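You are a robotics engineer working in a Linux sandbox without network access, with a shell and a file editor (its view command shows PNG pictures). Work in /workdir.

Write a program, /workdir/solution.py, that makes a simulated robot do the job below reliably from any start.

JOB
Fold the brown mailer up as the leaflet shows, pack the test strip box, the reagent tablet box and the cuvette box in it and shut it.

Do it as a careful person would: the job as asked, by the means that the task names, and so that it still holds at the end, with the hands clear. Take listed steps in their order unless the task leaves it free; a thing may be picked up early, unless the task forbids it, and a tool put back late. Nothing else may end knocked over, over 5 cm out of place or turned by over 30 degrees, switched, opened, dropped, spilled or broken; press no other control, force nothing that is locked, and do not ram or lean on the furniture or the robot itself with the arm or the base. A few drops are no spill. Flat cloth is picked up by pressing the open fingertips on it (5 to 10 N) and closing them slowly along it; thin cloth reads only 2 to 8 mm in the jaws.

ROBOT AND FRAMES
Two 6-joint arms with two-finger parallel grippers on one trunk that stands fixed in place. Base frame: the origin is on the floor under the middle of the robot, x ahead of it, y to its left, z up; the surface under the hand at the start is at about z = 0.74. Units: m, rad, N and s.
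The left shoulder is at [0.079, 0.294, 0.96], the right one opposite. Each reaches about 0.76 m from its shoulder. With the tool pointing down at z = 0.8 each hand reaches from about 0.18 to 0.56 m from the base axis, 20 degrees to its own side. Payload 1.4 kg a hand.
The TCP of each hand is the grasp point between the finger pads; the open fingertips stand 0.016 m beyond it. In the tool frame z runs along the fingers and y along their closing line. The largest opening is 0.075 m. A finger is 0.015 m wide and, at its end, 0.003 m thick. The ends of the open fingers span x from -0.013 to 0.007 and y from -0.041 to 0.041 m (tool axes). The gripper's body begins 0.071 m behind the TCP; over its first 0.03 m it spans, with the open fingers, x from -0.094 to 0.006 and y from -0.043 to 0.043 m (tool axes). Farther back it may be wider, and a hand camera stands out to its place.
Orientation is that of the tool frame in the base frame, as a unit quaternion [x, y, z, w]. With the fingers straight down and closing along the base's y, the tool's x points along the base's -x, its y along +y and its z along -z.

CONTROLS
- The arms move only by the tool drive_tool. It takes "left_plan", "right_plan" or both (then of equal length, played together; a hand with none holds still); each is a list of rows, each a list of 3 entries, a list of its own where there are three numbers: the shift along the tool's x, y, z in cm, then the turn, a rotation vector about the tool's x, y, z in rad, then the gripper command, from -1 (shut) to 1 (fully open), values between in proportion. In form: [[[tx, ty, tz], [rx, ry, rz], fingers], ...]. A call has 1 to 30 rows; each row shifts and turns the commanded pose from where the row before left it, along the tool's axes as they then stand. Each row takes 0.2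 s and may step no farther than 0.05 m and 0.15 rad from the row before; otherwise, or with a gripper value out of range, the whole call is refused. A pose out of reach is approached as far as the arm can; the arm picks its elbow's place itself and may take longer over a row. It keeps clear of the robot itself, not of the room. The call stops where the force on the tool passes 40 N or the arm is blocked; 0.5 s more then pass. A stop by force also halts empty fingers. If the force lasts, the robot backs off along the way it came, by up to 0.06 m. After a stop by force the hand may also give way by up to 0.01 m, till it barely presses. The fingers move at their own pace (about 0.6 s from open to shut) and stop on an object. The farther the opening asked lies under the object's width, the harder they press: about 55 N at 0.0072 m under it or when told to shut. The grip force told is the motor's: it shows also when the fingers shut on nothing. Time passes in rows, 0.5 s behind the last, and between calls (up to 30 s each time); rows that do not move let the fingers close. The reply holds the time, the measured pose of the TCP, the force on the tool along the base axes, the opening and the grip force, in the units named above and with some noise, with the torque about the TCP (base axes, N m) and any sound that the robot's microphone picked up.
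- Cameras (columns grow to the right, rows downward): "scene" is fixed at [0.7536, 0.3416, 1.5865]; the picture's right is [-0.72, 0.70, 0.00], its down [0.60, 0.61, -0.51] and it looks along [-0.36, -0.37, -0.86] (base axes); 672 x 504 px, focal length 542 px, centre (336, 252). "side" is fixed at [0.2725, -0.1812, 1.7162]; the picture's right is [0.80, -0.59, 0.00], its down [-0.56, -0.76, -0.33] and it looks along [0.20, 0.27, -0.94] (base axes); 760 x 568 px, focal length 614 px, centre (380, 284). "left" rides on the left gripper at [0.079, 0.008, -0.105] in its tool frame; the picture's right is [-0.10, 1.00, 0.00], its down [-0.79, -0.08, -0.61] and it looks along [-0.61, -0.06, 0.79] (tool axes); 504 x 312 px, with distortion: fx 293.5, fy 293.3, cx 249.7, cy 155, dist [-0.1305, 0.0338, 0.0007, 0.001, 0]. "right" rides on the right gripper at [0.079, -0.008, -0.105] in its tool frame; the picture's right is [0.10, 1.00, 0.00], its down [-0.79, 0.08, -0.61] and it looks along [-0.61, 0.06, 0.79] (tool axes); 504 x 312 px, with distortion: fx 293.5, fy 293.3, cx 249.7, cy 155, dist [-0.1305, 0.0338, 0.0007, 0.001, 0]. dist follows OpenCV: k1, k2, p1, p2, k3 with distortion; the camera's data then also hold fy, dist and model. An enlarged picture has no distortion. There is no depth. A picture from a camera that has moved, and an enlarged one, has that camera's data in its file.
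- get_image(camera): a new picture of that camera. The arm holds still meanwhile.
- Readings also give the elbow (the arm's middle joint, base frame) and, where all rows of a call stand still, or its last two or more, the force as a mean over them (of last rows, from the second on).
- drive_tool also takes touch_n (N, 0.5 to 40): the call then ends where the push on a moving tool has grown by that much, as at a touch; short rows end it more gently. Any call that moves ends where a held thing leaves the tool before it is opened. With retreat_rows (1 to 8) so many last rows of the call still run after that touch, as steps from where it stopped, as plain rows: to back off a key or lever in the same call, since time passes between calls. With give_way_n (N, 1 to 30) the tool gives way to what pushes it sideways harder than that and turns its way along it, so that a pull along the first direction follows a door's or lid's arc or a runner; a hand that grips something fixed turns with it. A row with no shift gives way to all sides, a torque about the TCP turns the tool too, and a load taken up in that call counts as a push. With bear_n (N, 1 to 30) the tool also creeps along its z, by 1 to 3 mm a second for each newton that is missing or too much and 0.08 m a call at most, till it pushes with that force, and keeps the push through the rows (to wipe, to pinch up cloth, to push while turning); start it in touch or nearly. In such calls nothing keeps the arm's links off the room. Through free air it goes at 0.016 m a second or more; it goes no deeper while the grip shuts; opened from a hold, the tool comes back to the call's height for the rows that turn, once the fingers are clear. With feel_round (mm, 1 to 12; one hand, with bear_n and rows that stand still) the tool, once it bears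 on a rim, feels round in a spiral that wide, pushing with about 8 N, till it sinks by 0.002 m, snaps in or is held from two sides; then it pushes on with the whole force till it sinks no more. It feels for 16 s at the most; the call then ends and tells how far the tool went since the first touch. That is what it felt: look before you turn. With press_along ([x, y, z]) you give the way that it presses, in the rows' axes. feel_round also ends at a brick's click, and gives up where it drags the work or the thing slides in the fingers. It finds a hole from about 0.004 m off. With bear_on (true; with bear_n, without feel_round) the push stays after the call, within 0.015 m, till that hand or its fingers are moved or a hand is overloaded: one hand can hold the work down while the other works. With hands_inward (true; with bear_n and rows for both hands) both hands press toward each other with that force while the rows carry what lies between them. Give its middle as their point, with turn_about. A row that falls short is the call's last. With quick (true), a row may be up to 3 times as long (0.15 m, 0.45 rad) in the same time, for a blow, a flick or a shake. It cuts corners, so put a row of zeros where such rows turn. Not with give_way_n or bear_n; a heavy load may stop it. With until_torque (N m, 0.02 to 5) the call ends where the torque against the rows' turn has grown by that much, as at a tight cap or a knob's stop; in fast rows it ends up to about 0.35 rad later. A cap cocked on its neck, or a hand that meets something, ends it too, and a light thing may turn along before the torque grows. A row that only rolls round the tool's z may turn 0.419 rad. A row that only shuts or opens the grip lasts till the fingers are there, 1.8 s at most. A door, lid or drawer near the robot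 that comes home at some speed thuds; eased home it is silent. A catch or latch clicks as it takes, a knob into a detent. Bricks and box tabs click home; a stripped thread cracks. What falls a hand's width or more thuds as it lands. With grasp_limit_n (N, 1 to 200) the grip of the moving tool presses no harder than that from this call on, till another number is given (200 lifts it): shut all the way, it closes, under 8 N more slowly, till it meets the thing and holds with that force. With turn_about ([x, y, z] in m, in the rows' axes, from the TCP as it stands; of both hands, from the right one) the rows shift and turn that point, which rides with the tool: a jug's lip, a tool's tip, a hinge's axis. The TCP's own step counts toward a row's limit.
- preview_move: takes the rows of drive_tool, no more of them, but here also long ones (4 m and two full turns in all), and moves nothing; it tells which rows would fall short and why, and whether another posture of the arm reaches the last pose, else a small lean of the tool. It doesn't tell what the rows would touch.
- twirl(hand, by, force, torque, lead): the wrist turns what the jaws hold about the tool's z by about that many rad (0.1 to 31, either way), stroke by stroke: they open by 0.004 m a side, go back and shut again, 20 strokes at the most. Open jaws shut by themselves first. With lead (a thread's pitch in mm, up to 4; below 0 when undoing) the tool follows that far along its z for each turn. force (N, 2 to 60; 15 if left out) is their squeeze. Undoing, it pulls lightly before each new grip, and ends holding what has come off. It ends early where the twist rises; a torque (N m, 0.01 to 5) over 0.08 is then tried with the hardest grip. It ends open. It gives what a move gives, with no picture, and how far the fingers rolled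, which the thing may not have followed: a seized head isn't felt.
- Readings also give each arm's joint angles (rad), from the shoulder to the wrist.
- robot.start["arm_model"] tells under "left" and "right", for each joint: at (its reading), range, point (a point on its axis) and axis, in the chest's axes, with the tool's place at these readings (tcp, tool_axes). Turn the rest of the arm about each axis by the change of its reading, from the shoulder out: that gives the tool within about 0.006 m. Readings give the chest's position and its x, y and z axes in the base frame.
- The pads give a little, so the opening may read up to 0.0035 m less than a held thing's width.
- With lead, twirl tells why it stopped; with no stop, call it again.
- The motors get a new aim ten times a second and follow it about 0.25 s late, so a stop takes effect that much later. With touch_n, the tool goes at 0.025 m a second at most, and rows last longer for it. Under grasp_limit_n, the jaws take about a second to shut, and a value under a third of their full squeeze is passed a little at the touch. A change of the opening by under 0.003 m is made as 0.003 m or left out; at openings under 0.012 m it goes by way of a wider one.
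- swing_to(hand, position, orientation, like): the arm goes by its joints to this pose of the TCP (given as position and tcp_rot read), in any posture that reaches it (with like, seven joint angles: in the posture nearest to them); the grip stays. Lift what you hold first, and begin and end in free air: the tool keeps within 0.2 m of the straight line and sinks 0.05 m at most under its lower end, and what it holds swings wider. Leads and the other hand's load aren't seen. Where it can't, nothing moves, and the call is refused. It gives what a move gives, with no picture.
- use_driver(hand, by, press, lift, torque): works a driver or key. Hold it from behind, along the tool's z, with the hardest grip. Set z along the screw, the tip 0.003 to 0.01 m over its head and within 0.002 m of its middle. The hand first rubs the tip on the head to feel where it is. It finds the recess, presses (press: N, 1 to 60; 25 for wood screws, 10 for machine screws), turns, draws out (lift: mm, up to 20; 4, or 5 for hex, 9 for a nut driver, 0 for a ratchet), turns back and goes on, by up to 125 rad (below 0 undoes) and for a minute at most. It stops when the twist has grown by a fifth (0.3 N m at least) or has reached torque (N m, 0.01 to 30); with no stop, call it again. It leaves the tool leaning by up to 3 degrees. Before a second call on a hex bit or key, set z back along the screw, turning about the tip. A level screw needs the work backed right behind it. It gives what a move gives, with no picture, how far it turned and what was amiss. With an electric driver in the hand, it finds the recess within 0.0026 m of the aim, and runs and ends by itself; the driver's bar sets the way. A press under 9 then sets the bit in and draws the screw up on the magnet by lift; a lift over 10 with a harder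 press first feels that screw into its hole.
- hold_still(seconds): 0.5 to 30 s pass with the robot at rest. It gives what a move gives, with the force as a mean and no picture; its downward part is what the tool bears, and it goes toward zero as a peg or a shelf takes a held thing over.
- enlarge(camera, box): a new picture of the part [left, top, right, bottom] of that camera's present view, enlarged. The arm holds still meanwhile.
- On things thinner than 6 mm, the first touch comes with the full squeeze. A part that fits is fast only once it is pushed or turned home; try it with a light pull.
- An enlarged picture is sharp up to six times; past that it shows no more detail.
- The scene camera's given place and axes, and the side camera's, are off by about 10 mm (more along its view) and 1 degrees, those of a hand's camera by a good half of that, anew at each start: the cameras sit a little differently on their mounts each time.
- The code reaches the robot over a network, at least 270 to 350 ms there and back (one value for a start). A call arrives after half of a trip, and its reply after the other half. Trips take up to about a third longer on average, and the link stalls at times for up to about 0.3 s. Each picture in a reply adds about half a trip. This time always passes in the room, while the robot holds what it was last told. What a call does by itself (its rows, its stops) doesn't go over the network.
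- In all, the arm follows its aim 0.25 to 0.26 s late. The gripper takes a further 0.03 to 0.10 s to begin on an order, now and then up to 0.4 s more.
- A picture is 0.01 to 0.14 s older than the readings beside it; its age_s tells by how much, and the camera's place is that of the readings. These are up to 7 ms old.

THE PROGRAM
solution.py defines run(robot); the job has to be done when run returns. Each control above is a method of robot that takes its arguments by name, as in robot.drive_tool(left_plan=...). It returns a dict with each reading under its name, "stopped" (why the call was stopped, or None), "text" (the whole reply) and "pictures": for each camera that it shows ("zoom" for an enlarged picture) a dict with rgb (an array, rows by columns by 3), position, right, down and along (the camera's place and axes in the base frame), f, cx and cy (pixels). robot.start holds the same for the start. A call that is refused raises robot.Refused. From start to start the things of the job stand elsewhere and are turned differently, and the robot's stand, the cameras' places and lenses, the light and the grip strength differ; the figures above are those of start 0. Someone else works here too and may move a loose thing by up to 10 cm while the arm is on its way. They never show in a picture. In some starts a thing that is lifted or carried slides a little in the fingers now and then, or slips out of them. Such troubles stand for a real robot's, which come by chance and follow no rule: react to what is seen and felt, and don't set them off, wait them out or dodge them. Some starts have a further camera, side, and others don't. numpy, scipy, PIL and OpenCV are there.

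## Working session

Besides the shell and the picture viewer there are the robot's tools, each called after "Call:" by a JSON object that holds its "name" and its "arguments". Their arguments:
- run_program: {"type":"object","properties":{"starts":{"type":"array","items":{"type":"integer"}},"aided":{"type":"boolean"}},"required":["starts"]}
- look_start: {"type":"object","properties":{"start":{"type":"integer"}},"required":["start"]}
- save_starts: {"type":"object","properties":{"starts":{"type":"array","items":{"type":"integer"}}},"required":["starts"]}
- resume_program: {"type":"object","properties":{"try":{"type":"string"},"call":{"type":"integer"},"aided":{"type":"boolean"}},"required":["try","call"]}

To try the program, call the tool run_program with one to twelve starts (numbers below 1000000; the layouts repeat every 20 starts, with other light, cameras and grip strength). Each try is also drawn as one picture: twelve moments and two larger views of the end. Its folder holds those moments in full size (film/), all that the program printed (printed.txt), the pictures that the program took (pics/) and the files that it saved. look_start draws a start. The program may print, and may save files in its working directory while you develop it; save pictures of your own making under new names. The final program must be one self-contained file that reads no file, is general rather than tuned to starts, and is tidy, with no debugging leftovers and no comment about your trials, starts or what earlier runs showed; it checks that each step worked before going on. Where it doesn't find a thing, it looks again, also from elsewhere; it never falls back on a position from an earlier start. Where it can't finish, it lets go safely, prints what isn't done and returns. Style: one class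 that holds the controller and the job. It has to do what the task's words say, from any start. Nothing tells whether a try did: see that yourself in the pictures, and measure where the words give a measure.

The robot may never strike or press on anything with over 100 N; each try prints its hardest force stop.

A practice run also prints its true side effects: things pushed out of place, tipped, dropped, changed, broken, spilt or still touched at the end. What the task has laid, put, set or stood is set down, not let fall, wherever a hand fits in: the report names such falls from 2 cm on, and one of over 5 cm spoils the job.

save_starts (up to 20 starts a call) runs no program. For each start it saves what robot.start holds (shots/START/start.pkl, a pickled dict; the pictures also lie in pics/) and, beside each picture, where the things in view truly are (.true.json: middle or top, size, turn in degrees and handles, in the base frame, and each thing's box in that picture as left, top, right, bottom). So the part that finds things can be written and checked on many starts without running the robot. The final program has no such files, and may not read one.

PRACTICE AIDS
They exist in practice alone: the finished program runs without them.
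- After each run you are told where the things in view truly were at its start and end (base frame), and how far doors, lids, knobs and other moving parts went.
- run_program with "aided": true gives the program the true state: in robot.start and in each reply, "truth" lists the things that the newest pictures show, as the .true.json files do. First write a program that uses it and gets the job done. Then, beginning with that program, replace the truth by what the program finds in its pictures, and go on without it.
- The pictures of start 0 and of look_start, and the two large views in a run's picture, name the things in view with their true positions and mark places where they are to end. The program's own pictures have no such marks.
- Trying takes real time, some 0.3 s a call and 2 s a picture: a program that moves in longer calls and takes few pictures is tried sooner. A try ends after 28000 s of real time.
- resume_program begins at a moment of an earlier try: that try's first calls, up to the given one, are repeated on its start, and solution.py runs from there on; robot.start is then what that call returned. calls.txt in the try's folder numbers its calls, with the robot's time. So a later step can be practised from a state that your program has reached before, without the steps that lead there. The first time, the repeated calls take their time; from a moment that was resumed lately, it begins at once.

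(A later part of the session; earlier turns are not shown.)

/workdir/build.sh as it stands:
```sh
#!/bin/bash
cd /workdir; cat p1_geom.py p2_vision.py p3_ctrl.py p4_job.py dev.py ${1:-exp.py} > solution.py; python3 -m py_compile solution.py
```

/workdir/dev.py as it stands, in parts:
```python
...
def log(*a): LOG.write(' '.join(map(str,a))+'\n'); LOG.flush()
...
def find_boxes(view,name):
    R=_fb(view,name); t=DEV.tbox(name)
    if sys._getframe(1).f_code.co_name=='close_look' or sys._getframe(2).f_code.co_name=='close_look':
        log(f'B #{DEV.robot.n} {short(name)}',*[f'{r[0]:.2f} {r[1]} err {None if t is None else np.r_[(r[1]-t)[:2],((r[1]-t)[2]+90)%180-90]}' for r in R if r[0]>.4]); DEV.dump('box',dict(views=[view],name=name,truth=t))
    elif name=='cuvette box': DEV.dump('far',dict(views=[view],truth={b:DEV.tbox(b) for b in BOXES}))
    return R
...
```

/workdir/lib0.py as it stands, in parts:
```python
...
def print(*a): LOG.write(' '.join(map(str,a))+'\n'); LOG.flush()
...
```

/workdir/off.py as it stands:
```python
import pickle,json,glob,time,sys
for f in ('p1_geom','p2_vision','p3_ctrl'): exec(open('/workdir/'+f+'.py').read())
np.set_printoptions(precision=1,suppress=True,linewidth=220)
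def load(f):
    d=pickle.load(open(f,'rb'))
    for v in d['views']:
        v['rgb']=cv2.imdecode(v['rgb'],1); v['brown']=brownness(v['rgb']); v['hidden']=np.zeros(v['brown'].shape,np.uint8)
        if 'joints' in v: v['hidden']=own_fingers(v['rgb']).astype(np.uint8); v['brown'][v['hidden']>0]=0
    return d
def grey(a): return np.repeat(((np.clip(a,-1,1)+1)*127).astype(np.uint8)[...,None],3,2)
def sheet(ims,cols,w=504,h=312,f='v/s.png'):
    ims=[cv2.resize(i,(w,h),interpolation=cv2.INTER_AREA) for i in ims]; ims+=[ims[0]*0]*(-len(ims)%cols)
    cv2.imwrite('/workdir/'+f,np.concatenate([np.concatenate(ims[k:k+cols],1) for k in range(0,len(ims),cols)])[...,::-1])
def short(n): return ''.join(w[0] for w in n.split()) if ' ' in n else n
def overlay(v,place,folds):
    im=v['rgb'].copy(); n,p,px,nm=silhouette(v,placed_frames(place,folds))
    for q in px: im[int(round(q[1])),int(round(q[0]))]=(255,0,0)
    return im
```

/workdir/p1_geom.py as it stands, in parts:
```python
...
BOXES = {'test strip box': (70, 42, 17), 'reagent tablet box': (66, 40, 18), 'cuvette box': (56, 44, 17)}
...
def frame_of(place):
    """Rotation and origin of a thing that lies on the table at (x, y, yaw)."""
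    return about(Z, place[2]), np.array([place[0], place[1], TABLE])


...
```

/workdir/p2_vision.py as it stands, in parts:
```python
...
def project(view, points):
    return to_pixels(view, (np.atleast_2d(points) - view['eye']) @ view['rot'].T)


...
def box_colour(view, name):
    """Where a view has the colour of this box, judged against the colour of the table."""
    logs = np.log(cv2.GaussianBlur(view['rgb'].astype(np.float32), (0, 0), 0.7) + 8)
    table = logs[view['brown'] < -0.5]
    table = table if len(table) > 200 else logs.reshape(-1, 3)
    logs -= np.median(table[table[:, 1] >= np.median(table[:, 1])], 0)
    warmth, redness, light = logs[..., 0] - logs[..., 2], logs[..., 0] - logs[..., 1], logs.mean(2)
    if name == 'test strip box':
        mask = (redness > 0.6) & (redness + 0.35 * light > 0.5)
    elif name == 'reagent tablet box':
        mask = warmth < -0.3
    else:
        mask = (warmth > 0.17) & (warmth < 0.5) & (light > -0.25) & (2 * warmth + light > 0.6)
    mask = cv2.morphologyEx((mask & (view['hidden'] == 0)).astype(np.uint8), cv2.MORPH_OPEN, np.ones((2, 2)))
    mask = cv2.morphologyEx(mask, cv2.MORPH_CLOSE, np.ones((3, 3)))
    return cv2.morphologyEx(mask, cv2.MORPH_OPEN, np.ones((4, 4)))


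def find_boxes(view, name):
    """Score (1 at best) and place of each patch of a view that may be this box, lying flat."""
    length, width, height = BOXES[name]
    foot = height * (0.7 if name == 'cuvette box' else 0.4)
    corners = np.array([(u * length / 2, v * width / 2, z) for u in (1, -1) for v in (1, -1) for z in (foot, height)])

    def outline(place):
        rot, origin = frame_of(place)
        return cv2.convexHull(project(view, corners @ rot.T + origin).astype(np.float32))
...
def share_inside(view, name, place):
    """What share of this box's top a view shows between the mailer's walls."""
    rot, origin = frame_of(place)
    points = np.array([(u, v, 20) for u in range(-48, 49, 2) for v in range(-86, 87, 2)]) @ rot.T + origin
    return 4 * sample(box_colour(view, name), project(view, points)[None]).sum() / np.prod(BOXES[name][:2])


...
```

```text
truly, at the start (base frame, m): brown mailer middle [0.312, 0.096, 0.741], turned -75.0 degrees; test strip box middle [0.389, 0.403, 0.748], turned 85.0 degrees; brown mailer inside top [0.316, 0.097, 0.743], turned -75.0 degrees; reagent tablet box middle [0.25, 0.408, 0.749], turned -113.0 degrees; cuvette box middle [0.303, -0.199, 0.748], turned 109.0 degrees; brown mailer front wall middle [0.231, 0.074, 0.741], turned to 0.0 degrees (shut 90.0, open 0.0); brown mailer right front ear middle [0.262, -0.04, 0.741], turned to -0.0 degrees (shut 90.0, open 0.0); brown mailer right outer wall middle [0.345, -0.029, 0.741], turned to -0.0 degrees (shut 90.0, open 0.0); brown mailer right wall top middle [0.354, -0.062, 0.741], turned to 0.0 degrees (shut 90.0, open 0.0); brown mailer left inner wall middle [0.262, 0.285, 0.741], turned to 0.0 degrees (shut 90.0, open 0.0); brown mailer left back ear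 middle [0.362, 0.232, 0.741], turned to 0.0 degrees (shut 90.0, open 0.0); brown mailer left wall top middle [0.27, 0.253, 0.741], turned to 0.0 degrees (shut 90.0, open 0.0); brown mailer right inner wall middle [0.362, -0.094, 0.741], turned to 0.0 degrees (shut 90.0, open 0.0); brown mailer back wall middle [0.394, 0.117, 0.741], turned to -0.0 degrees (shut 90.0, open 0.0); brown mailer right back ear middle [0.423, 0.002, 0.741], turned to 0.0 degrees (shut 90.0, open 0.0); brown mailer left lid wing middle [0.446, 0.245, 0.741], turned to 0.0 degrees (shut 90.0, open 0.0)
truly, at the end (base frame, m): brown mailer middle [0.312, 0.096, 0.741], turned -75.0 degrees; test strip box middle [0.389, 0.403, 0.748], turned 85.0 degrees; brown mailer inside top [0.316, 0.097, 0.743], turned -75.0 degrees; reagent tablet box middle [0.25, 0.408, 0.749], turned -113.0 degrees; cuvette box middle [0.303, -0.199, 0.748], turned 109.0 degrees; brown mailer left inner wall middle [0.262, 0.285, 0.741], turned to 0.0 degrees (shut 90.0, open 0.0); brown mailer right inner wall middle [0.362, -0.094, 0.741], turned to 0.0 degrees (shut 90.0, open 0.0); brown mailer left wall top middle [0.27, 0.253, 0.741], turned to 0.0 degrees (shut 90.0, open 0.0); brown mailer right wall top middle [0.354, -0.062, 0.741], turned to 0.0 degrees (shut 90.0, open 0.0); brown mailer right front ear middle [0.262, -0.04, 0.741], turned to -0.0 degrees (shut 90.0, open 0.0); brown mailer right outer wall middle [0.345, -0.029, 0.741], turned to -0.0 degrees (shut 90.0, open 0.0); brown mailer left outer wall middle [0.279, 0.22, 0.741], turned to -0.0 degrees (shut 90.0, open 0.0); brown mailer left back ear middle [0.362, 0.232, 0.741], turned to 0.0 degrees (shut 90.0, open 0.0); brown mailer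 left front ear middle [0.201, 0.189, 0.741], turned to -0.0 degrees (shut 90.0, open 0.0); brown mailer right back ear middle [0.423, 0.002, 0.741], turned to 0.0 degrees (shut 90.0, open 0.0); brown mailer left lid wing middle [0.446, 0.245, 0.741], turned to 0.0 degrees (shut 90.0, open 0.0)
truly, parts that move: brown mailer front wall turns from 90 (shut) to 0 (open) degrees: 0 at the start, 0 to 0 on the way, 0 at the end; brown mailer right front ear turns from 90 (shut) to 0 (open) degrees: -0 at the start, -0 to -0 on the way, -0 at the end; brown mailer right outer wall turns from 90 (shut) to 0 (open) degrees: -0 at the start, -0 to -0 on the way, -0 at the end; brown mailer right wall top turns from 90 (shut) to 0 (open) degrees: 0 at the start, 0 to 0 on the way, 0 at the end; brown mailer left inner wall turns from 90 (shut) to 0 (open) degrees: 0 at the start, 0 to 0 on the way, 0 at the end; brown mailer left back ear turns from 90 (shut) to 0 (open) degrees: 0 at the start, 0 to 0 on the way, 0 at the end; brown mailer left wall top turns from 90 (shut) to 0 (open) degrees: 0 at the start, 0 to 0 on the way, 0 at the end; brown mailer right inner wall turns from 90 (shut) to 0 (open) degrees: 0 at the start, 0 to 0 on the way, 0 at the end

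start 27: the program ran to its end; ended at 64 s after 49 calls; force stops 0; side effects: none; picture: runs/067_start27/film.png
truly, at the start (base frame, m): brown mailer middle [0.445, 0.055, 0.741], turned -111.0 degrees; test strip box middle [0.586, 0.351, 0.748], turned 70.0 degrees; brown mailer inside top [0.449, 0.054, 0.743], turned -111.0 degrees; reagent tablet box middle [0.633, 0.243, 0.749], turned 114.0 degrees; cuvette box middle [0.578, -0.21, 0.748], turned -144.0 degrees; brown mailer right inner wall middle [0.376, -0.128, 0.741], turned to 0.0 degrees (shut 90.0, open 0.0); brown mailer right wall top middle [0.388, -0.097, 0.741], turned to 0.0 degrees (shut 90.0, open 0.0); brown mailer right front ear middle [0.325, -0.027, 0.741], turned to -0.0 degrees (shut 90.0, open 0.0); brown mailer right outer wall middle [0.4, -0.066, 0.741], turned to -0.0 degrees (shut 90.0, open 0.0); brown mailer left front ear middle [0.409, 0.196, 0.741], turned to -0.0 degrees (shut 90.0, open 0.0); brown mailer front wall middle [0.366, 0.085, 0.741], turned to 0.0 degrees (shut 90.0, open 0.0); brown mailer right back ear middle [0.481, -0.085, 0.741], turned to 0.0 degrees (shut 90.0, open 0.0); brown mailer left outer wall middle [0.491, 0.176, 0.741], turned to -0.0 degrees (shut 90.0, open 0.0); brown mailer left wall top middle [0.502, 0.208, 0.741], turned to 0.0 degrees (shut 90.0, open 0.0); brown mailer left inner wall middle [0.514, 0.239, 0.741], turned to 0.0 degrees (shut 90.0, open 0.0); brown mailer right lid wing middle [0.563, -0.106, 0.741], turned to 0.0 degrees (shut 90.0, open 0.0)
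truly, at the end (base frame, m): brown mailer middle [0.445, 0.055, 0.741], turned -111.0 degrees; test strip box middle [0.586, 0.351, 0.748], turned 70.0 degrees; brown mailer inside top [0.449, 0.054, 0.743], turned -111.0 degrees; reagent tablet box middle [0.633, 0.243, 0.749], turned 114.0 degrees; cuvette box middle [0.578, -0.21, 0.748], turned -144.0 degrees; brown mailer left inner wall middle [0.514, 0.239, 0.741], turned to 0.0 degrees (shut 90.0, open 0.0); brown mailer left wall top middle [0.502, 0.208, 0.741], turned to 0.0 degrees (shut 90.0, open 0.0); brown mailer left outer wall middle [0.491, 0.176, 0.741], turned to -0.0 degrees (shut 90.0, open 0.0); brown mailer left back ear middle [0.565, 0.137, 0.741], turned to 0.0 degrees (shut 90.0, open 0.0); brown mailer right lid wing middle [0.563, -0.106, 0.741], turned to 0.0 degrees (shut 90.0, open 0.0); brown mailer left front ear middle [0.409, 0.196, 0.741], turned to -0.0 degrees (shut 90.0, open 0.0); brown mailer right back ear middle [0.481, -0.085, 0.741], turned to 0.0 degrees (shut 90.0, open 0.0); brown mailer left lid wing middle [0.641, 0.098, 0.741], turned to 0.0 degrees (shut 90.0, open 0.0); brown mailer right inner wall middle [0.376, -0.128, 0.741], turned to 0.0 degrees (shut 90.0, open 0.0); brown mailer right wall top middle [0.388, -0.097, 0.741], turned to 0.0 degrees (shut 90.0, open 0.0); brown mailer back wall middle [0.524, 0.025, 0.741], turned to -0.0 degrees (shut 90.0, open 0.0)
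truly, parts that move: brown mailer right inner wall turns from 90 (shut) to 0 (open) degrees: 0 at the start, 0 to 0 on the way, 0 at the end; brown mailer right wall top turns from 90 (shut) to 0 (open) degrees: 0 at the start, 0 to 0 on the way, 0 at the end; brown mailer right front ear turns from 90 (shut) to 0 (open) degrees: -0 at the start, -0 to -0 on the way, -0 at the end; brown mailer right outer wall turns from 90 (shut) to 0 (open) degrees: -0 at the start, -0 to -0 on the way, -0 at the end; brown mailer left front ear turns from 90 (shut) to 0 (open) degrees: -0 at the start, -0 to -0 on the way, -0 at the end; brown mailer front wall turns from 90 (shut) to 0 (open) degrees: 0 at the start, 0 to 0 on the way, 0 at the end; brown mailer right back ear turns from 90 (shut) to 0 (open) degrees: 0 at the start, 0 to 0 on the way, 0 at the end; brown mailer left outer wall turns from 90 (shut) to 0 (open) degrees: -0 at the start, -0 to -0 on the way, -0 at the end

start 29: the program ran to its end; ended at 62 s after 49 calls; force stops 0; side effects: none; picture: runs/067_start29/film.png
truly, at the start (base frame, m): brown mailer middle [0.273, 0.02, 0.741], turned -97.0 degrees; test strip box middle [0.279, 0.321, 0.748], turned -31.0 degrees; brown mailer inside top [0.277, 0.02, 0.743], turned -97.0 degrees; reagent tablet box middle [0.435, 0.203, 0.749], turned -56.0 degrees; cuvette box middle [0.478, -0.273, 0.748], turned -140.0 degrees; brown mailer left inner wall middle [0.297, 0.215, 0.741], turned to 0.0 degrees (shut 90.0, open 0.0); brown mailer left wall top middle [0.293, 0.182, 0.741], turned to 0.0 degrees (shut 90.0, open 0.0); brown mailer left outer wall middle [0.289, 0.148, 0.741], turned to -0.0 degrees (shut 90.0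, open 0.0); brown mailer left back ear middle [0.37, 0.128, 0.741], turned to 0.0 degrees (shut 90.0, open 0.0); brown mailer right outer wall middle [0.257, -0.108, 0.741], turned to -0.0 degrees (shut 90.0, open 0.0); brown mailer left front ear middle [0.205, 0.148, 0.741], turned to -0.0 degrees (shut 90.0, open 0.0); brown mailer right wall top middle [0.253, -0.142, 0.741], turned to 0.0 degrees (shut 90.0, open 0.0); brown mailer left lid wing middle [0.453, 0.108, 0.741], turned to 0.0 degrees (shut 90.0, open 0.0); brown mailer right back ear middle [0.341, -0.108, 0.741], turned to 0.0 degrees (shut 90.0, open 0.0); brown mailer right front ear middle [0.176, -0.088, 0.741], turned to -0.0 degrees (shut 90.0, open 0.0); brown mailer back wall middle [0.357, 0.01, 0.741], turned to -0.0 degrees (shut 90.0, open 0.0)
truly, at the end (base frame, m): brown mailer middle [0.273, 0.02, 0.741], turned -97.0 degrees; test strip box middle [0.279, 0.321, 0.748], turned -31.0 degrees; brown mailer inside top [0.277, 0.02, 0.743], turned -97.0 degrees; reagent tablet box middle [0.435, 0.203, 0.749], turned -56.0 degrees; cuvette box middle [0.478, -0.273, 0.748], turned -140.0 degrees; brown mailer left lid wing middle [0.453, 0.108, 0.741], turned to 0.0 degrees (shut 90.0, open 0.0); brown mailer left back ear middle [0.37, 0.128, 0.741], turned to 0.0 degrees (shut 90.0, open 0.0); brown mailer left inner wall middle [0.297, 0.215, 0.741], turned to 0.0 degrees (shut 90.0, open 0.0); brown mailer left wall top middle [0.293, 0.182, 0.741], turned to 0.0 degrees (shut 90.0, open 0.0); brown mailer left outer wall middle [0.289, 0.148, 0.741], turned to -0.0 degrees (shut 90.0, open 0.0); brown mailer right lid wing middle [0.426, -0.109, 0.741], turned to 0.0 degrees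 (shut 90.0, open 0.0); brown mailer lid middle [0.439, 0.0, 0.741], turned to -0.0 degrees (shut 90.0, open 0.0); brown mailer back wall middle [0.357, 0.01, 0.741], turned to -0.0 degrees (shut 90.0, open 0.0); brown mailer right back ear middle [0.341, -0.108, 0.741], turned to 0.0 degrees (shut 90.0, open 0.0); brown mailer tuck flap middle [0.518, -0.01, 0.741], turned to -0.0 degrees (shut 90.0, open 0.0); leaflet middle [0.683, 0.089, 0.873], turned -86.0 degrees
truly, parts that move: brown mailer left inner wall turns from 90 (shut) to 0 (open) degrees: 0 at the start, 0 to 0 on the way, 0 at the end; brown mailer left wall top turns from 90 (shut) to 0 (open) degrees: 0 at the start, 0 to 0 on the way, 0 at the end; brown mailer left outer wall turns from 90 (shut) to 0 (open) degrees: -0 at the start, -0 to -0 on the way, -0 at the end; brown mailer left back ear turns from 90 (shut) to 0 (open) degrees: 0 at the start, 0 to 0 on the way, 0 at the end; brown mailer right outer wall turns from 90 (shut) to 0 (open) degrees: -0 at the start, -0 to -0 on the way, -0 at the end; brown mailer left front ear turns from 90 (shut) to 0 (open) degrees: -0 at the start, -0 to -0 on the way, -0 at the end; brown mailer right wall top turns from 90 (shut) to 0 (open) degrees: 0 at the start, 0 to 0 on the way, 0 at the end; brown mailer left lid wing turns from 90 (shut) to 0 (open) degrees: 0 at the start, 0 to 0 on the way, 0 at the end

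start 30: the program ran to its end; ended at 63 s after 49 calls; force stops 0; side effects: none; picture: runs/067_start30/film.png
truly, at the start (base frame, m): brown mailer middle [0.353, 0.018, 0.741], turned -55.0 degrees; test strip box middle [0.401, 0.495, 0.748], turned 142.0 degrees; brown mailer inside top [0.356, 0.02, 0.743], turned -55.0 degrees; reagent tablet box middle [0.535, 0.368, 0.749], turned -17.0 degrees; cuvette box middle [0.565, -0.219, 0.748], turned -134.0 degrees; brown mailer front wall middle [0.284, -0.03, 0.741], turned to 0.0 degrees (shut 90.0, open 0.0); brown mailer right front ear middle [0.352, -0.127, 0.741], turned to -0.0 degrees (shut 90.0, open 0.0); brown mailer left front ear middle [0.217, 0.068, 0.741], turned to -0.0 degrees (shut 90.0, open 0.0); brown mailer right outer wall middle [0.426, -0.088, 0.741], turned to -0.0 degrees (shut 90.0, open 0.0); brown mailer left outer wall middle [0.279, 0.124, 0.741], turned to -0.0 degrees (shut 90.0, open 0.0); brown mailer right wall top middle [0.446, -0.116, 0.741], turned to 0.0 degrees (shut 90.0, open 0.0); brown mailer back wall middle [0.422, 0.066, 0.741], turned to -0.0 degrees (shut 90.0, open 0.0); brown mailer left wall top middle [0.26, 0.152, 0.741], turned to 0.0 degrees (shut 90.0, open 0.0); brown mailer right inner wall middle [0.465, -0.143, 0.741], turned to 0.0 degrees (shut 90.0, open 0.0); brown mailer right back ear middle [0.489, -0.032, 0.741], turned to 0.0 degrees (shut 90.0, open 0.0); brown mailer left inner wall middle [0.241, 0.179, 0.741], turned to 0.0 degrees (shut 90.0, open 0.0)
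truly, at the end (base frame, m): brown mailer middle [0.353, 0.018, 0.741], turned -55.0 degrees; test strip box middle [0.401, 0.495, 0.748], turned 142.0 degrees; brown mailer inside top [0.356, 0.02, 0.743], turned -55.0 degrees; reagent tablet box middle [0.535, 0.368, 0.749], turned -17.0 degrees; cuvette box middle [0.565, -0.219, 0.748], turned -134.0 degrees; brown mailer right inner wall middle [0.465, -0.143, 0.741], turned to 0.0 degrees (shut 90.0, open 0.0); brown mailer right wall top middle [0.446, -0.116, 0.741], turned to 0.0 degrees (shut 90.0, open 0.0); brown mailer right outer wall middle [0.426, -0.088, 0.741], turned to -0.0 degrees (shut 90.0, open 0.0); brown mailer left lid wing middle [0.428, 0.203, 0.741], turned to 0.0 degrees (shut 90.0, open 0.0); brown mailer right back ear middle [0.489, -0.032, 0.741], turned to 0.0 degrees (shut 90.0, open 0.0); brown mailer right front ear middle [0.352, -0.127, 0.741], turned to -0.0 degrees (shut 90.0, open 0.0); brown mailer tuck flap middle [0.556, 0.159, 0.741], turned to -0.0 degrees (shut 90.0, open 0.0); brown mailer right lid wing middle [0.553, 0.024, 0.741], turned to 0.0 degrees (shut 90.0, open 0.0); brown mailer lid middle [0.49, 0.113, 0.741], turned to -0.0 degrees (shut 90.0, open 0.0); brown mailer left back ear middle [0.353, 0.163, 0.741], turned to 0.0 degrees (shut 90.0, open 0.0); marker pen middle [0.785, 0.5, 0.749], turned -70.0 degrees
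truly, parts that move: brown mailer front wall turns from 90 (shut) to 0 (open) degrees: 0 at the start, 0 to 0 on the way, 0 at the end; brown mailer right front ear turns from 90 (shut) to 0 (open) degrees: -0 at the start, -0 to -0 on the way, -0 at the end; brown mailer left front ear turns from 90 (shut) to 0 (open) degrees: -0 at the start, -0 to -0 on the way, -0 at the end; brown mailer right outer wall turns from 90 (shut) to 0 (open) degrees: -0 at the start, -0 to -0 on the way, -0 at the end; brown mailer left outer wall turns from 90 (shut) to 0 (open) degrees: -0 at the start, -0 to -0 on the way, -0 at the end; brown mailer right wall top turns from 90 (shut) to 0 (open) degrees: 0 at the start, 0 to 0 on the way, 0 at the end; brown mailer back wall turns from 90 (shut) to 0 (open) degrees: -0 at the start, -0 to -0 on the way, -0 at the end; brown mailer left wall top turns from 90 (shut) to 0 (open) degrees: 0 at the start, 0 to 0 on the way, 0 at the end

start 31: the program ran to its end; ended at 61 s after 49 calls; force stops 0; side effects: none; picture: runs/067_start31/film.png
truly, at the start (base frame, m): brown mailer middle [0.418, -0.092, 0.741], turned -89.0 degrees; test strip box middle [0.448, 0.309, 0.748], turned -9.0 degrees; brown mailer inside top [0.422, -0.092, 0.743], turned -89.0 degrees; reagent tablet box middle [0.318, 0.213, 0.749], turned 28.0 degrees; cuvette box middle [0.583, -0.319, 0.748], turned -175.0 degrees; brown mailer right front ear middle [0.337, -0.212, 0.741], turned to -0.0 degrees (shut 90.0, open 0.0); brown mailer front wall middle [0.333, -0.094, 0.741], turned to 0.0 degrees (shut 90.0, open 0.0); brown mailer right outer wall middle [0.421, -0.221, 0.741], turned to -0.0 degrees (shut 90.0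, open 0.0); brown mailer left inner wall middle [0.413, 0.104, 0.741], turned to 0.0 degrees (shut 90.0, open 0.0); brown mailer right wall top middle [0.422, -0.254, 0.741], turned to 0.0 degrees (shut 90.0, open 0.0); brown mailer left wall top middle [0.414, 0.071, 0.741], turned to 0.0 degrees (shut 90.0, open 0.0); brown mailer right inner wall middle [0.422, -0.288, 0.741], turned to 0.0 degrees (shut 90.0, open 0.0); brown mailer right back ear middle [0.504, -0.208, 0.741], turned to 0.0 degrees (shut 90.0, open 0.0); brown mailer left outer wall middle [0.415, 0.037, 0.741], turned to -0.0 degrees (shut 90.0, open 0.0); brown mailer back wall middle [0.502, -0.09, 0.741], turned to -0.0 degrees (shut 90.0, open 0.0); brown mailer left front ear middle [0.332, 0.025, 0.741], turned to -0.0 degrees (shut 90.0, open 0.0)
truly, at the end (base frame, m): brown mailer middle [0.418, -0.092, 0.741], turned -89.0 degrees; test strip box middle [0.448, 0.309, 0.748], turned -9.0 degrees; brown mailer inside top [0.422, -0.092, 0.743], turned -89.0 degrees; reagent tablet box middle [0.318, 0.213, 0.749], turned 28.0 degrees; cuvette box middle [0.583, -0.319, 0.748], turned -175.0 degrees; brown mailer right back ear middle [0.504, -0.208, 0.741], turned to 0.0 degrees (shut 90.0, open 0.0); brown mailer right inner wall middle [0.422, -0.288, 0.741], turned to 0.0 degrees (shut 90.0, open 0.0); brown mailer right lid wing middle [0.588, -0.197, 0.741], turned to 0.0 degrees (shut 90.0, open 0.0); brown mailer left inner wall middle [0.413, 0.104, 0.741], turned to 0.0 degrees (shut 90.0, open 0.0); brown mailer right wall top middle [0.422, -0.254, 0.741], turned to 0.0 degrees (shut 90.0, open 0.0); brown mailer right outer wall middle [0.421, -0.221, 0.741], turned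 to -0.0 degrees (shut 90.0, open 0.0); brown mailer left wall top middle [0.414, 0.071, 0.741], turned to 0.0 degrees (shut 90.0, open 0.0); brown mailer left front ear middle [0.332, 0.025, 0.741], turned to -0.0 degrees (shut 90.0, open 0.0); brown mailer left outer wall middle [0.415, 0.037, 0.741], turned to -0.0 degrees (shut 90.0, open 0.0); brown mailer right front ear middle [0.337, -0.212, 0.741], turned to -0.0 degrees (shut 90.0, open 0.0); brown mailer back wall middle [0.502, -0.09, 0.741], turned to -0.0 degrees (shut 90.0, open 0.0)
truly, parts that move: brown mailer right front ear turns from 90 (shut) to 0 (open) degrees: -0 at the start, -0 to -0 on the way, -0 at the end; brown mailer front wall turns from 90 (shut) to 0 (open) degrees: 0 at the start, 0 to 0 on the way, 0 at the end; brown mailer right outer wall turns from 90 (shut) to 0 (open) degrees: -0 at the start, -0 to -0 on the way, -0 at the end; brown mailer left inner wall turns from 90 (shut) to 0 (open) degrees: 0 at the start, 0 to 0 on the way, 0 at the end; brown mailer right wall top turns from 90 (shut) to 0 (open) degrees: 0 at the start, 0 to 0 on the way, 0 at the end; brown mailer left wall top turns from 90 (shut) to 0 (open) degrees: 0 at the start, 0 to 0 on the way, 0 at the end; brown mailer right inner wall turns from 90 (shut) to 0 (open) degrees: 0 at the start, 0 to 0 on the way, 0 at the end; brown mailer right back ear turns from 90 (shut) to 0 (open) degrees: 0 at the start, 0 to 0 on the way, 0 at the end
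```

```bash
cd /workdir && grep -hE '^C|LIMIT|stopp' runs/067*/log.txt | cut -c1-150; grep -h 'out of reach' runs/067_start21/log.txt | cut -c1-400; cat > boxds.py <<'E'
exec(open('off.py').read())
# dataset of crops round each box in search views / close looks
D=[]
for r in sorted(glob.glob('runs/06[1-7]_start*')):
    fs=sorted(glob.glob(r+'/far_*'))[:8]+sorted(glob.glob(r+'/scene_*'))+sorted(glob.glob(r+'/box_*'))[:6]
    for f in fs:
        d=load(f); t=d['truth'] if isinstance(d['truth'],dict) else {d['name']:d['truth']}
        D.append((f,d['views'][0],t))
def corners(name,p):
    l,w,h=BOXES[name]; rot,o=frame_of(p); return np.array([(u*l/2,v*w/2,h) for u,v in((1,1),(1,-1),(-1,-1),(-1,1))])@rot.T+o
def visible(v,name,p):
    q=project(v,corners(name,p)); H,W=v['rgb'].shape[:2]
    if not((q>3).all() and (q<[W-3,H-3]).all()): return False
    m=np.zeros((H,W),np.uint8); cv2.fillConvexPoly(m,q.astype(np.int32),1); return (v['hidden'][m>0].mean()<.05)
E
cat > t1.py <<'E'
exec(open('boxds.py').read())
for name in BOXES:
    rows={}
    for f,v,t in D:
        if t.get(name) is None or not visible(v,name,t[name]): continue
        sc=max([s for s,p in find_boxes(v,name) if np.linalg.norm((p-t[name])[:2])<35]+[0])
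        rows.setdefault(f.split('/')[1],[]).append(f.split('/')[2][0]+f'{sc*100:.0f}')
    print(name); print(' | '.join(k[9:]+': '+' '.join(x) for k,x in rows.items()))
E
python3 t1.py
```

```text
C cost 2.2 shots 12 coarse [396.  30. -16.] -> [374.5  38.4 -18. ] bias [-6.5  3.4  0. ]
C cost 2.2 shots 12 coarse [282. 114.   8.] -> [280.2 125.8   8.8] bias [1.2 1.8 0.8]
C cost 2.5 shots 12 coarse [396.  36.  -8.] -> [381.   27.6  -9.3] bias [-11.   -4.4  -0.3]
C cost 2.5 shots 12 coarse [372. 108. -12.] -> [359.2  98.9 -10.5] bias [ 2.2  0.9 -0.5]
C cost 1.6 shots 12 coarse [342. -48.   0.] -> [331.  -34.   -0.1] bias [ 3.  -0.  -0.1]
C cost 1.9 shots 12 coarse [306.  96.  16.] -> [304.3  91.2  14.7] bias [-7.7 -4.8 -0.3]
C cost 1.9 shots 12 coarse [444.  54. -20.] -> [444.1  54.8 -20.5] bias [-0.9 -0.2  0.5]
C cost 1.9 shots 12 coarse [282. -18.  -4.] -> [270.9  21.8  -6.4] bias [-2.1  1.8  0.6]
C cost 2.3 shots 12 coarse [366.  36.  36.] -> [354.3  17.1  34.7] bias [ 1.3 -0.9 -0.3]
C cost 2.1 shots 12 coarse [414. -90.   0.] -> [419.1 -85.4   2.2] bias [1.1 6.6 1.2]
  #29 search:829 |l [-24 158 172] e[ 6.4 -2.4  1.6] F[2 0 1] g75.0 |r [ -29 -161  169] e[ 1.1 -0.7 -0.9] F[4 2 0] g75.0 left hand out of reach, approached as far as the arm can: row 6 (row 6: the arm would meet the robot's body; short by 0.008 m and 0.0 rad) > 
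test strip box
15: f87 b86 b90 | 16: f65 f44 b83 | 19: f33 f67 f50 f88 b92 | 2: f64 f86 b94 b93 | 16: f0 f55 f0 f0 f0 f45 b51 | 19: f33 f68 f54 f89 b93 | 2: f83 f87 b94 b94 | 8: f0 | 20: f0 f62 f28 s61 b0 | 23: f65 s77 | 24: f88 f64 f66 s65 | 25: f49 s20 | 26: f64 s21 | 27: f52 f49 s79 b0 | 29: f92 s0 b84 | 30: f0 s0 | 31: f66 f63 f84 s82 b86
reagent tablet box
15: f86 f93 f86 f91 b93 b95 | 16: f96 f80 b94 b94 | 19: f92 f94 b98 b97 b96 | 2: f87 f89 f85 b83 b87 b97 | 16: f95 f90 | 16: b95 | 10: f90 | 19: f92 f94 b98 b97 b96 | 2: f88 f89 f86 b83 b87 b97 | 8: f92 f91 | 20: f91 f87 f86 f86 s94 b70 | 23: f94 s91 | 24: f90 s93 | 25: f93 f86 f88 f88 s88 b72 | 26: f96 f94 s96 | 27: f89 s90 b80 | 29: f93 f84 f90 f86 f89 s93 | 30: f90 s92 | 31: f95 f86 s91 b91
cuvette box
15: f87 f85 f92 f83 f94 b94 b86 | 16: f96 b85 b87 | 19: f93 b83 | 2: f85 f92 b92 | 16: f92 | 10: f86 f91 f93 | 19: f92 b85 | 2: f85 f92 b93 | 8: f87 f91 | 20: f92 f90 s65 | 23: f83 f93 f91 f91 f94 s75 | 24: f52 f93 f0 f89 f92 s77 b66 | 25: f89 f87 s76 b76 | 26: f78 f93 s0 | 27: f90 f84 f88 s0 b47 | 29: f93 f89 f94 s0 b97 | 30: f93 f88 f88 f91 s0 b52 | 31: f88 f94 s86 b78
```

```bash
cd /workdir && cat > t1.py <<'E'
exec(open('boxds.py').read())
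ims=[]
for name in BOXES:
    for f,v,t in D:
        if t.get(name) is None or not visible(v,name,t[name]) or '/067' not in f and '066_start8' not in f: continue
        sc=max([s for s,p in find_boxes(v,name) if np.linalg.norm((p-t[name])[:2])<35]+[0])
        if sc>.77 or 'scene' in f and name[0]=='c': continue
        q=project(v,corners(name,t[name])); c=q.mean(0); r=np.ptp(q,axis=0).max()*.9
        im=cv2.getRectSubPix(v['rgb'],(int(2*r),int(2*r)),tuple(c)); m=cv2.getRectSubPix(box_colour(v,name)*255,(int(2*r),int(2*r)),tuple(c))
        im=cv2.resize(im,(160,160)); m=(cv2.resize(m,(160,160))>127).astype(np.uint8)
        cv2.drawContours(im,cv2.findContours(m,cv2.RETR_LIST,cv2.CHAIN_APPROX_NONE)[0],-1,(0,255,0),1)
        cv2.putText(im,f.split('/')[1][9:]+f.split('/')[2][0]+f'{sc*100:.0f}',(2,14),0,.5,(255,255,0)); ims.append(im)
sheet(ims,8,160,160)
E
python3 t1.py
```

```text
(no output)
```

View /workdir/v/s.png

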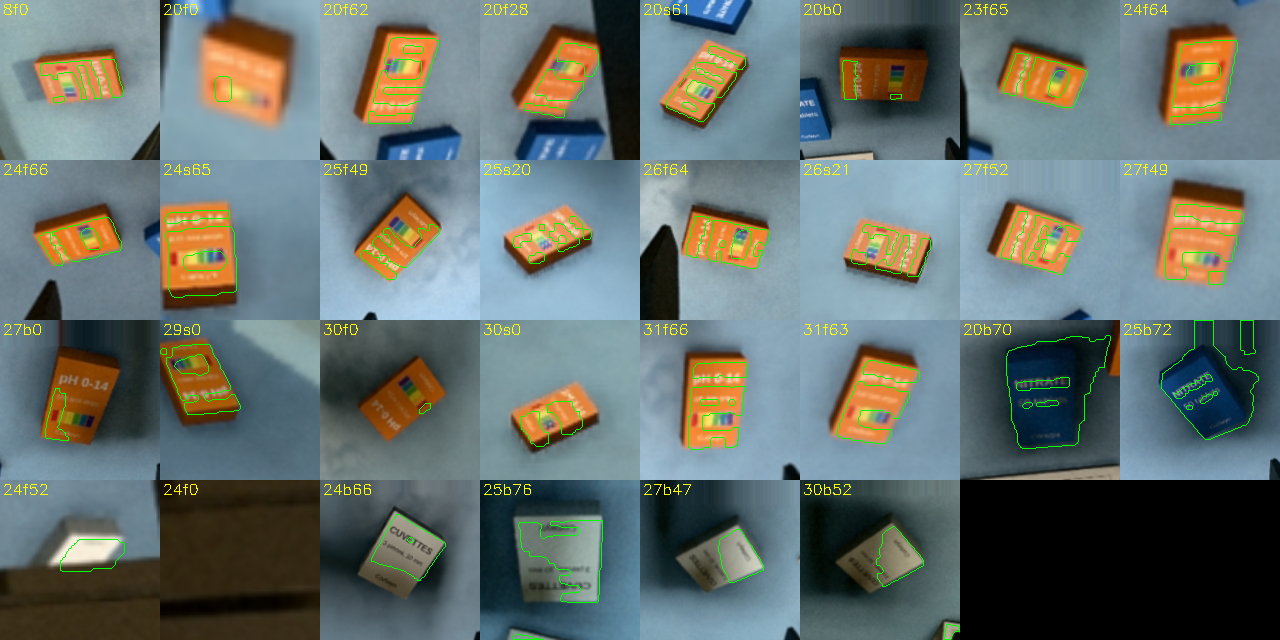

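```bash
cd /workdir && cat > t1.py <<'E'
exec(open('boxds.py').read())
W=600;H=420
ims=[np.full((H,W,3),255,np.uint8) for _ in range(4)]
rng=np.random.default_rng(0)
col={'test strip box':(255,110,0),'reagent tablet box':(0,0,255),'cuvette box':(200,0,200),'table':(0,190,190),'card':(90,60,0)}
pts=[]
for f,v,t in D:
    if 'scene' in f: continue
    logs=np.log(cv2.GaussianBlur(v['rgb'].astype(np.float32),(0,0),0.7)+8)
    table=logs[v['brown']<-.5]; logs-=np.median(table[table[:,1]>=np.median(table[:,1])],0)
    F=np.stack([logs[...,0]-logs[...,2],logs[...,0]-logs[...,1],logs.mean(2)],-1)
    for name,p in t.items():
        if p is None or not visible(v,name,p): continue
        c=corners(name,p); m=np.zeros(F.shape[:2],np.uint8); cv2.fillConvexPoly(m,project(v,c.mean(0)+.75*(c-c.mean(0))).astype(np.int32),1)
        x=F[m>0]; pts+= [(name,q) for q in x[rng.integers(len(x),size=40)]]
        m2=np.zeros_like(m); cv2.fillConvexPoly(m2,project(v,c.mean(0)+2.0*(c-c.mean(0))).astype(np.int32),1);  cv2.fillConvexPoly(m2,project(v,c.mean(0)+1.7*(c-c.mean(0))).astype(np.int32),0)
        x=F[(m2>0)&(v['hidden']==0)]; pts+=[('table',q) for q in x[rng.integers(len(x),size=40)]]
for f in glob.glob('runs/06[1-6]*/sv_*')[::3]:
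    d=load(f)
    for v in d['views'][::2]:
        logs=np.log(cv2.GaussianBlur(v['rgb'].astype(np.float32),(0,0),0.7)+8)
        table=logs[v['brown']<-.5]; logs-=np.median(table[table[:,1]>=np.median(table[:,1])],0)
        F=np.stack([logs[...,0]-logs[...,2],logs[...,0]-logs[...,1],logs.mean(2)],-1)
        rot,o=frame_of(d['tplace']); q=project(v,np.c_[rng.uniform(-45,45,40),rng.uniform(-85,85,40),np.full(40,3)]@rot.T+o)
        if d['tfolds']['lid']>30 or ('065' in f): continue
        for x,y in q.astype(int):
            if 0<=x<504 and 0<=y<312 and not v['hidden'][y,x]: pts.append(('card',F[y,x]))
rng.shuffle(pts)
for n,(w,r,l) in pts:
    cv2.circle(ims[0],(int((l+2.4)/3.2*W),int(H-(w+1.6)/4.4*H)),1,col[n],-1)
    cv2.circle(ims[1],(int((l+2.4)/3.2*W),int(H-(r+1.)/2.4*H)),1,col[n],-1)
    cv2.circle(ims[2],(int((w+1.6)/4.4*W),int(H-(r+1.)/2.4*H)),1,col[n],-1)
    cv2.circle(ims[3],(int((l+2.4)/3.2*W),int(H-(r-.4*w+.6)/1.2*H)),1,col[n],-1)
for im,(x0,xs,y0,ys) in zip(ims,((2.4,3.2,1.6,4.4),(2.4,3.2,1,2.4),(1.6,4.4,1,2.4),(2.4,3.2,.6,1.2))):
    for g in np.arange(-2,3,.5):
        X=int((g+x0)/xs*W);Y=int(H-(g+y0)/ys*H); cv2.line(im,(X,0),(X,H),(150,)*3); cv2.line(im,(0,Y),(W,Y),(150,)*3); cv2.putText(im,str(g),(X,H-3),0,.4,(0,0,0)); cv2.putText(im,str(g),(2,Y),0,.4,(0,0,0))
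sheet(ims,2,W,H)
E
python3 t1.py
```

```text
(no output)
```

View /workdir/v/s.png

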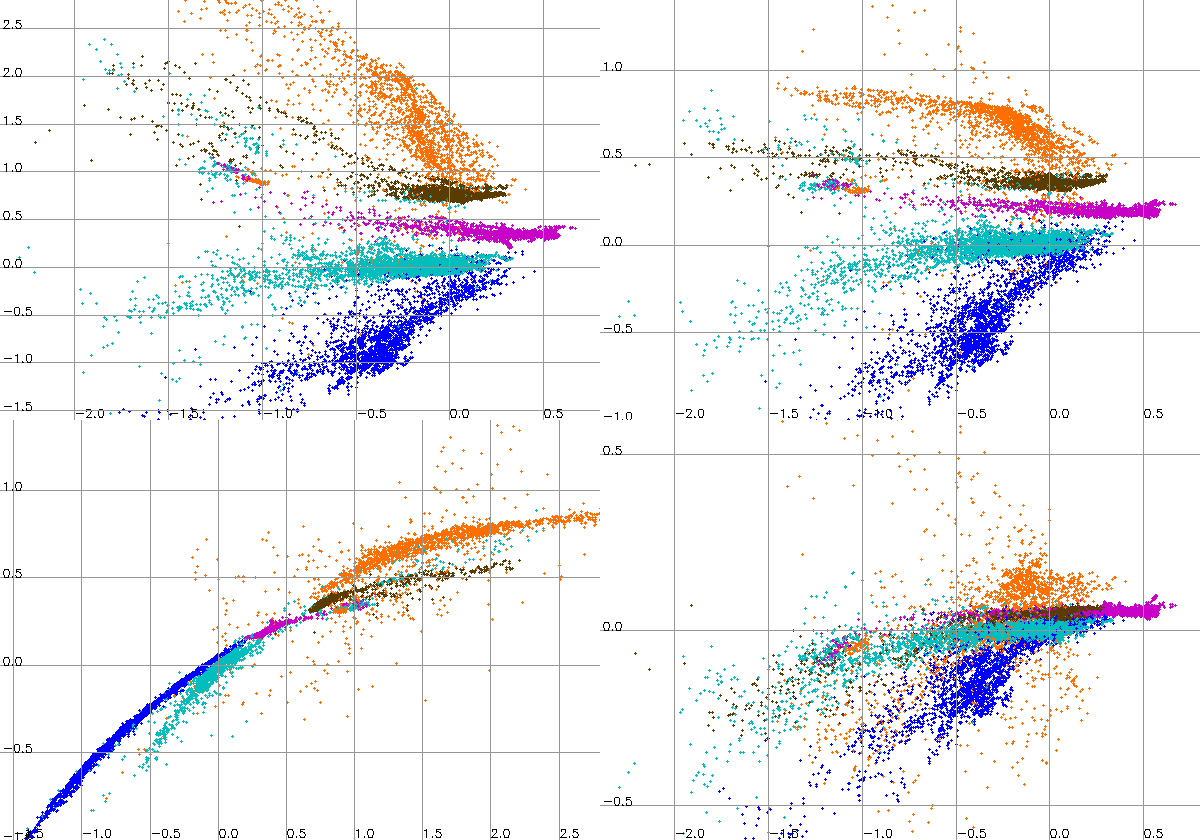

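```bash
cd /workdir && python3 - <<'E'
p=open('p2_vision.py').read()
old=p[p.index("    if name == 'test strip box':"):p.index("def find_boxes")]
new='''    shade = np.maximum(-light, 0)
    if name == 'test strip box':
        mask = redness > 0.47 + 0.18 * shade
    elif name == 'reagent tablet box':
        mask = warmth < -0.22 - 0.36 * shade
    else:
        mask = (warmth > np.clip(0.26 - 0.3 * light, 0.18, 0.3)) & (warmth < 0.55 + 0.3 * shade) & (shade < 1.2)
    mask = cv2.morphologyEx((mask & (view['hidden'] == 0)).astype(np.uint8), cv2.MORPH_OPEN, np.ones((2, 2)))
    gaps = 3 if name == 'cuvette box' else 7  # the print breaks the coloured boxes up
    mask = cv2.morphologyEx(mask, cv2.MORPH_CLOSE, np.ones((gaps, gaps)))
    return cv2.morphologyEx(mask, cv2.MORPH_OPEN, np.ones((5, 5)))


'''
p=p.replace(old,new)
open('p2_vision.py','w').write(p)
E
cat > t2.py <<'E'
exec(open('boxds.py').read())
ims=[]
for name in BOXES:
    rows={};E=[];FP=[]
    for f,v,t in D:
        if t.get(name) is None: continue
        R=find_boxes(v,name)
        FP+=[(round(s,2),f.split('/')[1][9:]+f.split('/')[2][0],*p[:2].round()) for s,p in R if s>.55 and np.linalg.norm((p-t[name])[:2])>50 and (p[0]<575 or abs(p[1])>240) and 'box' in f+'box'*('064' not in f)]
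        if not visible(v,name,t[name]): continue
        sc,p=max([(s,p) for s,p in R if np.linalg.norm((p-t[name])[:2])<35]+[(0,t[name])],key=lambda x:x[0])
        rows.setdefault(f.split('/')[1],[]).append(f.split('/')[2][0]+f'{sc*100:.0f}')
        if 'box_' in f and sc: E.append(np.r_[(p-t[name])[:2],((p-t[name])[2]+90)%180-90])
        if sc>.8 or '/064' in f or 'scene' in f: continue
        q=project(v,corners(name,t[name])); c=q.mean(0); r=np.ptp(q,axis=0).max()*.9
        im=cv2.getRectSubPix(v['rgb'],(int(2*r),int(2*r)),tuple(c)); m=cv2.getRectSubPix(box_colour(v,name)*255,(int(2*r),int(2*r)),tuple(c))
        im=cv2.resize(im,(160,160)); m=(cv2.resize(m,(160,160))>127).astype(np.uint8)
        cv2.drawContours(im,cv2.findContours(m,cv2.RETR_LIST,cv2.CHAIN_APPROX_NONE)[0],-1,(0,255,0),1)
        cv2.putText(im,f.split('/')[1][9:]+f.split('/')[2][0]+f'{sc*100:.0f}',(2,14),0,.5,(255,255,0)); ims.append(im)
    print(name,'err mean',np.mean(E,0),'max',np.abs(E).max(0),'FP',[tuple(map(str,x)) for x in sorted(FP)[::-1][:6]]); print(' | '.join(k[9:]+': '+' '.join(x) for k,x in rows.items() if '061' not in k))
sheet(ims,8,160,160)
E
python3 t2.py
```

```text
test strip box err mean [ 1.5  0.  -0.3] max [4.8 4.5 1.3] FP []
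16: f0 f76 f0 f80 f41 f83 b97 | 19: f95 f97 f91 f94 b97 | 2: f96 f96 b97 b98 | 8: f97 | 20: f85 f95 f92 s95 b94 | 23: f96 s94 | 24: f97 f95 f95 s94 | 25: f95 s94 | 26: f96 s92 | 27: f93 f95 s94 b97 | 29: f97 s95 b98 | 30: f94 s86 | 31: f95 f96 f98 s96 b97
reagent tablet box err mean [ 0.8  0.7 -0.1] max [4.2 4.  2.5] FP []
16: f97 f96 | 16: b97 | 10: f93 | 19: f94 f95 b95 b98 b97 | 2: f92 f92 f88 b88 b94 b98 | 8: f94 f92 | 20: f94 f91 f89 f88 s95 b94 | 23: f96 s93 | 24: f92 s94 | 25: f94 f88 f90 f89 s89 b93 | 26: f97 f95 s95 | 27: f92 s92 b90 | 29: f96 f90 f91 f87 f90 s94 | 30: f91 s92 | 31: f97 f91 s93 b98
cuvette box err mean [0.8 1.5 0.2] max [4.5 3.8 1.5] FP [('0.85', '30s', '385.0', '-149.0'), ('0.78', '24s', '464.0', '-125.0'), ('0.74', '24s', '473.0', '-17.0'), ('0.74', '24f', '663.0', '-288.0'), ('0.7', '30s', '403.0', '-388.0'), ('0.7', '20s', '480.0', '-90.0')]
16: f94 | 10: f86 f92 f92 | 19: f95 b95 | 2: f84 f97 b97 | 8: f88 f91 | 20: f92 f90 s0 | 23: f90 f96 f91 f89 f93 s87 | 24: f68 f94 f0 f89 f91 s0 b97 | 25: f88 f86 s84 b94 | 26: f82 f94 s0 | 27: f89 f83 f88 s0 b94 | 29: f92 f88 f94 s0 b97 | 30: f93 f88 f86 f94 s0 b93 | 31: f90 f93 s90 b96
```

View /workdir/v/s.png

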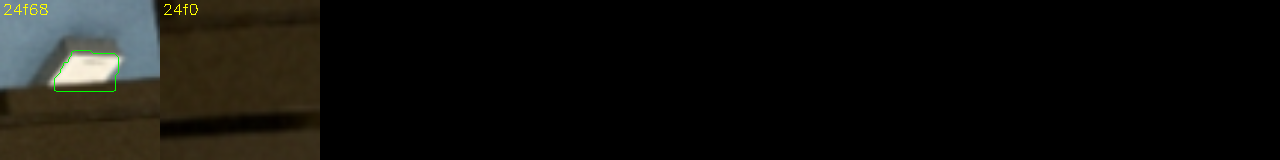

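```bash
cd /workdir && cat > t1.py <<'E'
exec(open('off.py').read())
for f in sorted(glob.glob('runs/065*/sv_*'))[:3]+['runs/064_start16/sv_331_007.pkl']+sorted(glob.glob('runs/066_start2/sv_*'))[-4:-3]+sorted(glob.glob('runs/061_start15/sv_*'))[-2:-1]:
    d=load(f); print(f,[[round(share_inside(v,n,d['tplace']),2) for v in d['views']] for n in BOXES])
ims=[]
for r in ('24','30','26','20','27','29'):
  fs=sorted(glob.glob(f'runs/067_start{r}/far_*'))
  for f in (fs[1],fs[6]):
    v=load(f)['views'][0]; im=(255*(v['rgb']/255.)**.7).astype(np.uint8)
    cv2.drawContours(im,cv2.findContours(v['hidden'],cv2.RETR_LIST,cv2.CHAIN_APPROX_NONE)[0],-1,(0,255,0),1); ims.append(im)
sheet(ims,4,400,248)
E
python3 t1.py | sed 's/np.float64//g'
```

```text
runs/065_start16/sv_346_000.pkl [[(0.71), (1.41), (0.51), (1.43), (0.0), (0.61)], [(0.0), (0.0), (0.0), (0.0), (0.0), (0.0)], [(0.12), (0.0), (0.0), (0.0), (0.0), (0.0)]]
runs/065_start16/sv_361_001.pkl [[(0.76), (1.33), (0.61), (1.29), (0.0), (0.42)], [(0.98), (1.04), (0.96), (1.13), (0.55), (0.84)], [(0.16), (0.0), (0.0), (0.0), (0.0), (0.0)]]
runs/065_start16/sv_376_002.pkl [[(0.79), (1.27), (0.63), (1.05), (0.0), (0.41)], [(1.02), (1.08), (1.03), (1.06), (0.61), (0.62)], [(1.61), (0.82), (1.39), (0.59), (0.29), (0.0)]]
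runs/064_start16/sv_331_007.pkl [[(0.0), (0.0), (0.0), (0.0), (0.0), (0.0)], [(0.0), (0.0), (0.0), (0.0), (0.0), (0.0)], [(0.17), (0.0), (0.0), (0.0), (0.0), (0.0)]]
runs/066_start2/sv_279_011.pkl [[(0.0), (0.0), (0.0), (0.0), (0.0), (0.0)], [(0.0), (0.0), (0.0), (0.0), (0.0), (0.0)], [(0.0), (0.0), (0.0), (0.0), (0.0), (0.0)]]
runs/061_start15/sv_422_021.pkl [[(0.0), (0.0), (0.0)], [(0.0), (0.0), (0.0)], [(0.0), (0.0), (0.0)]]
```

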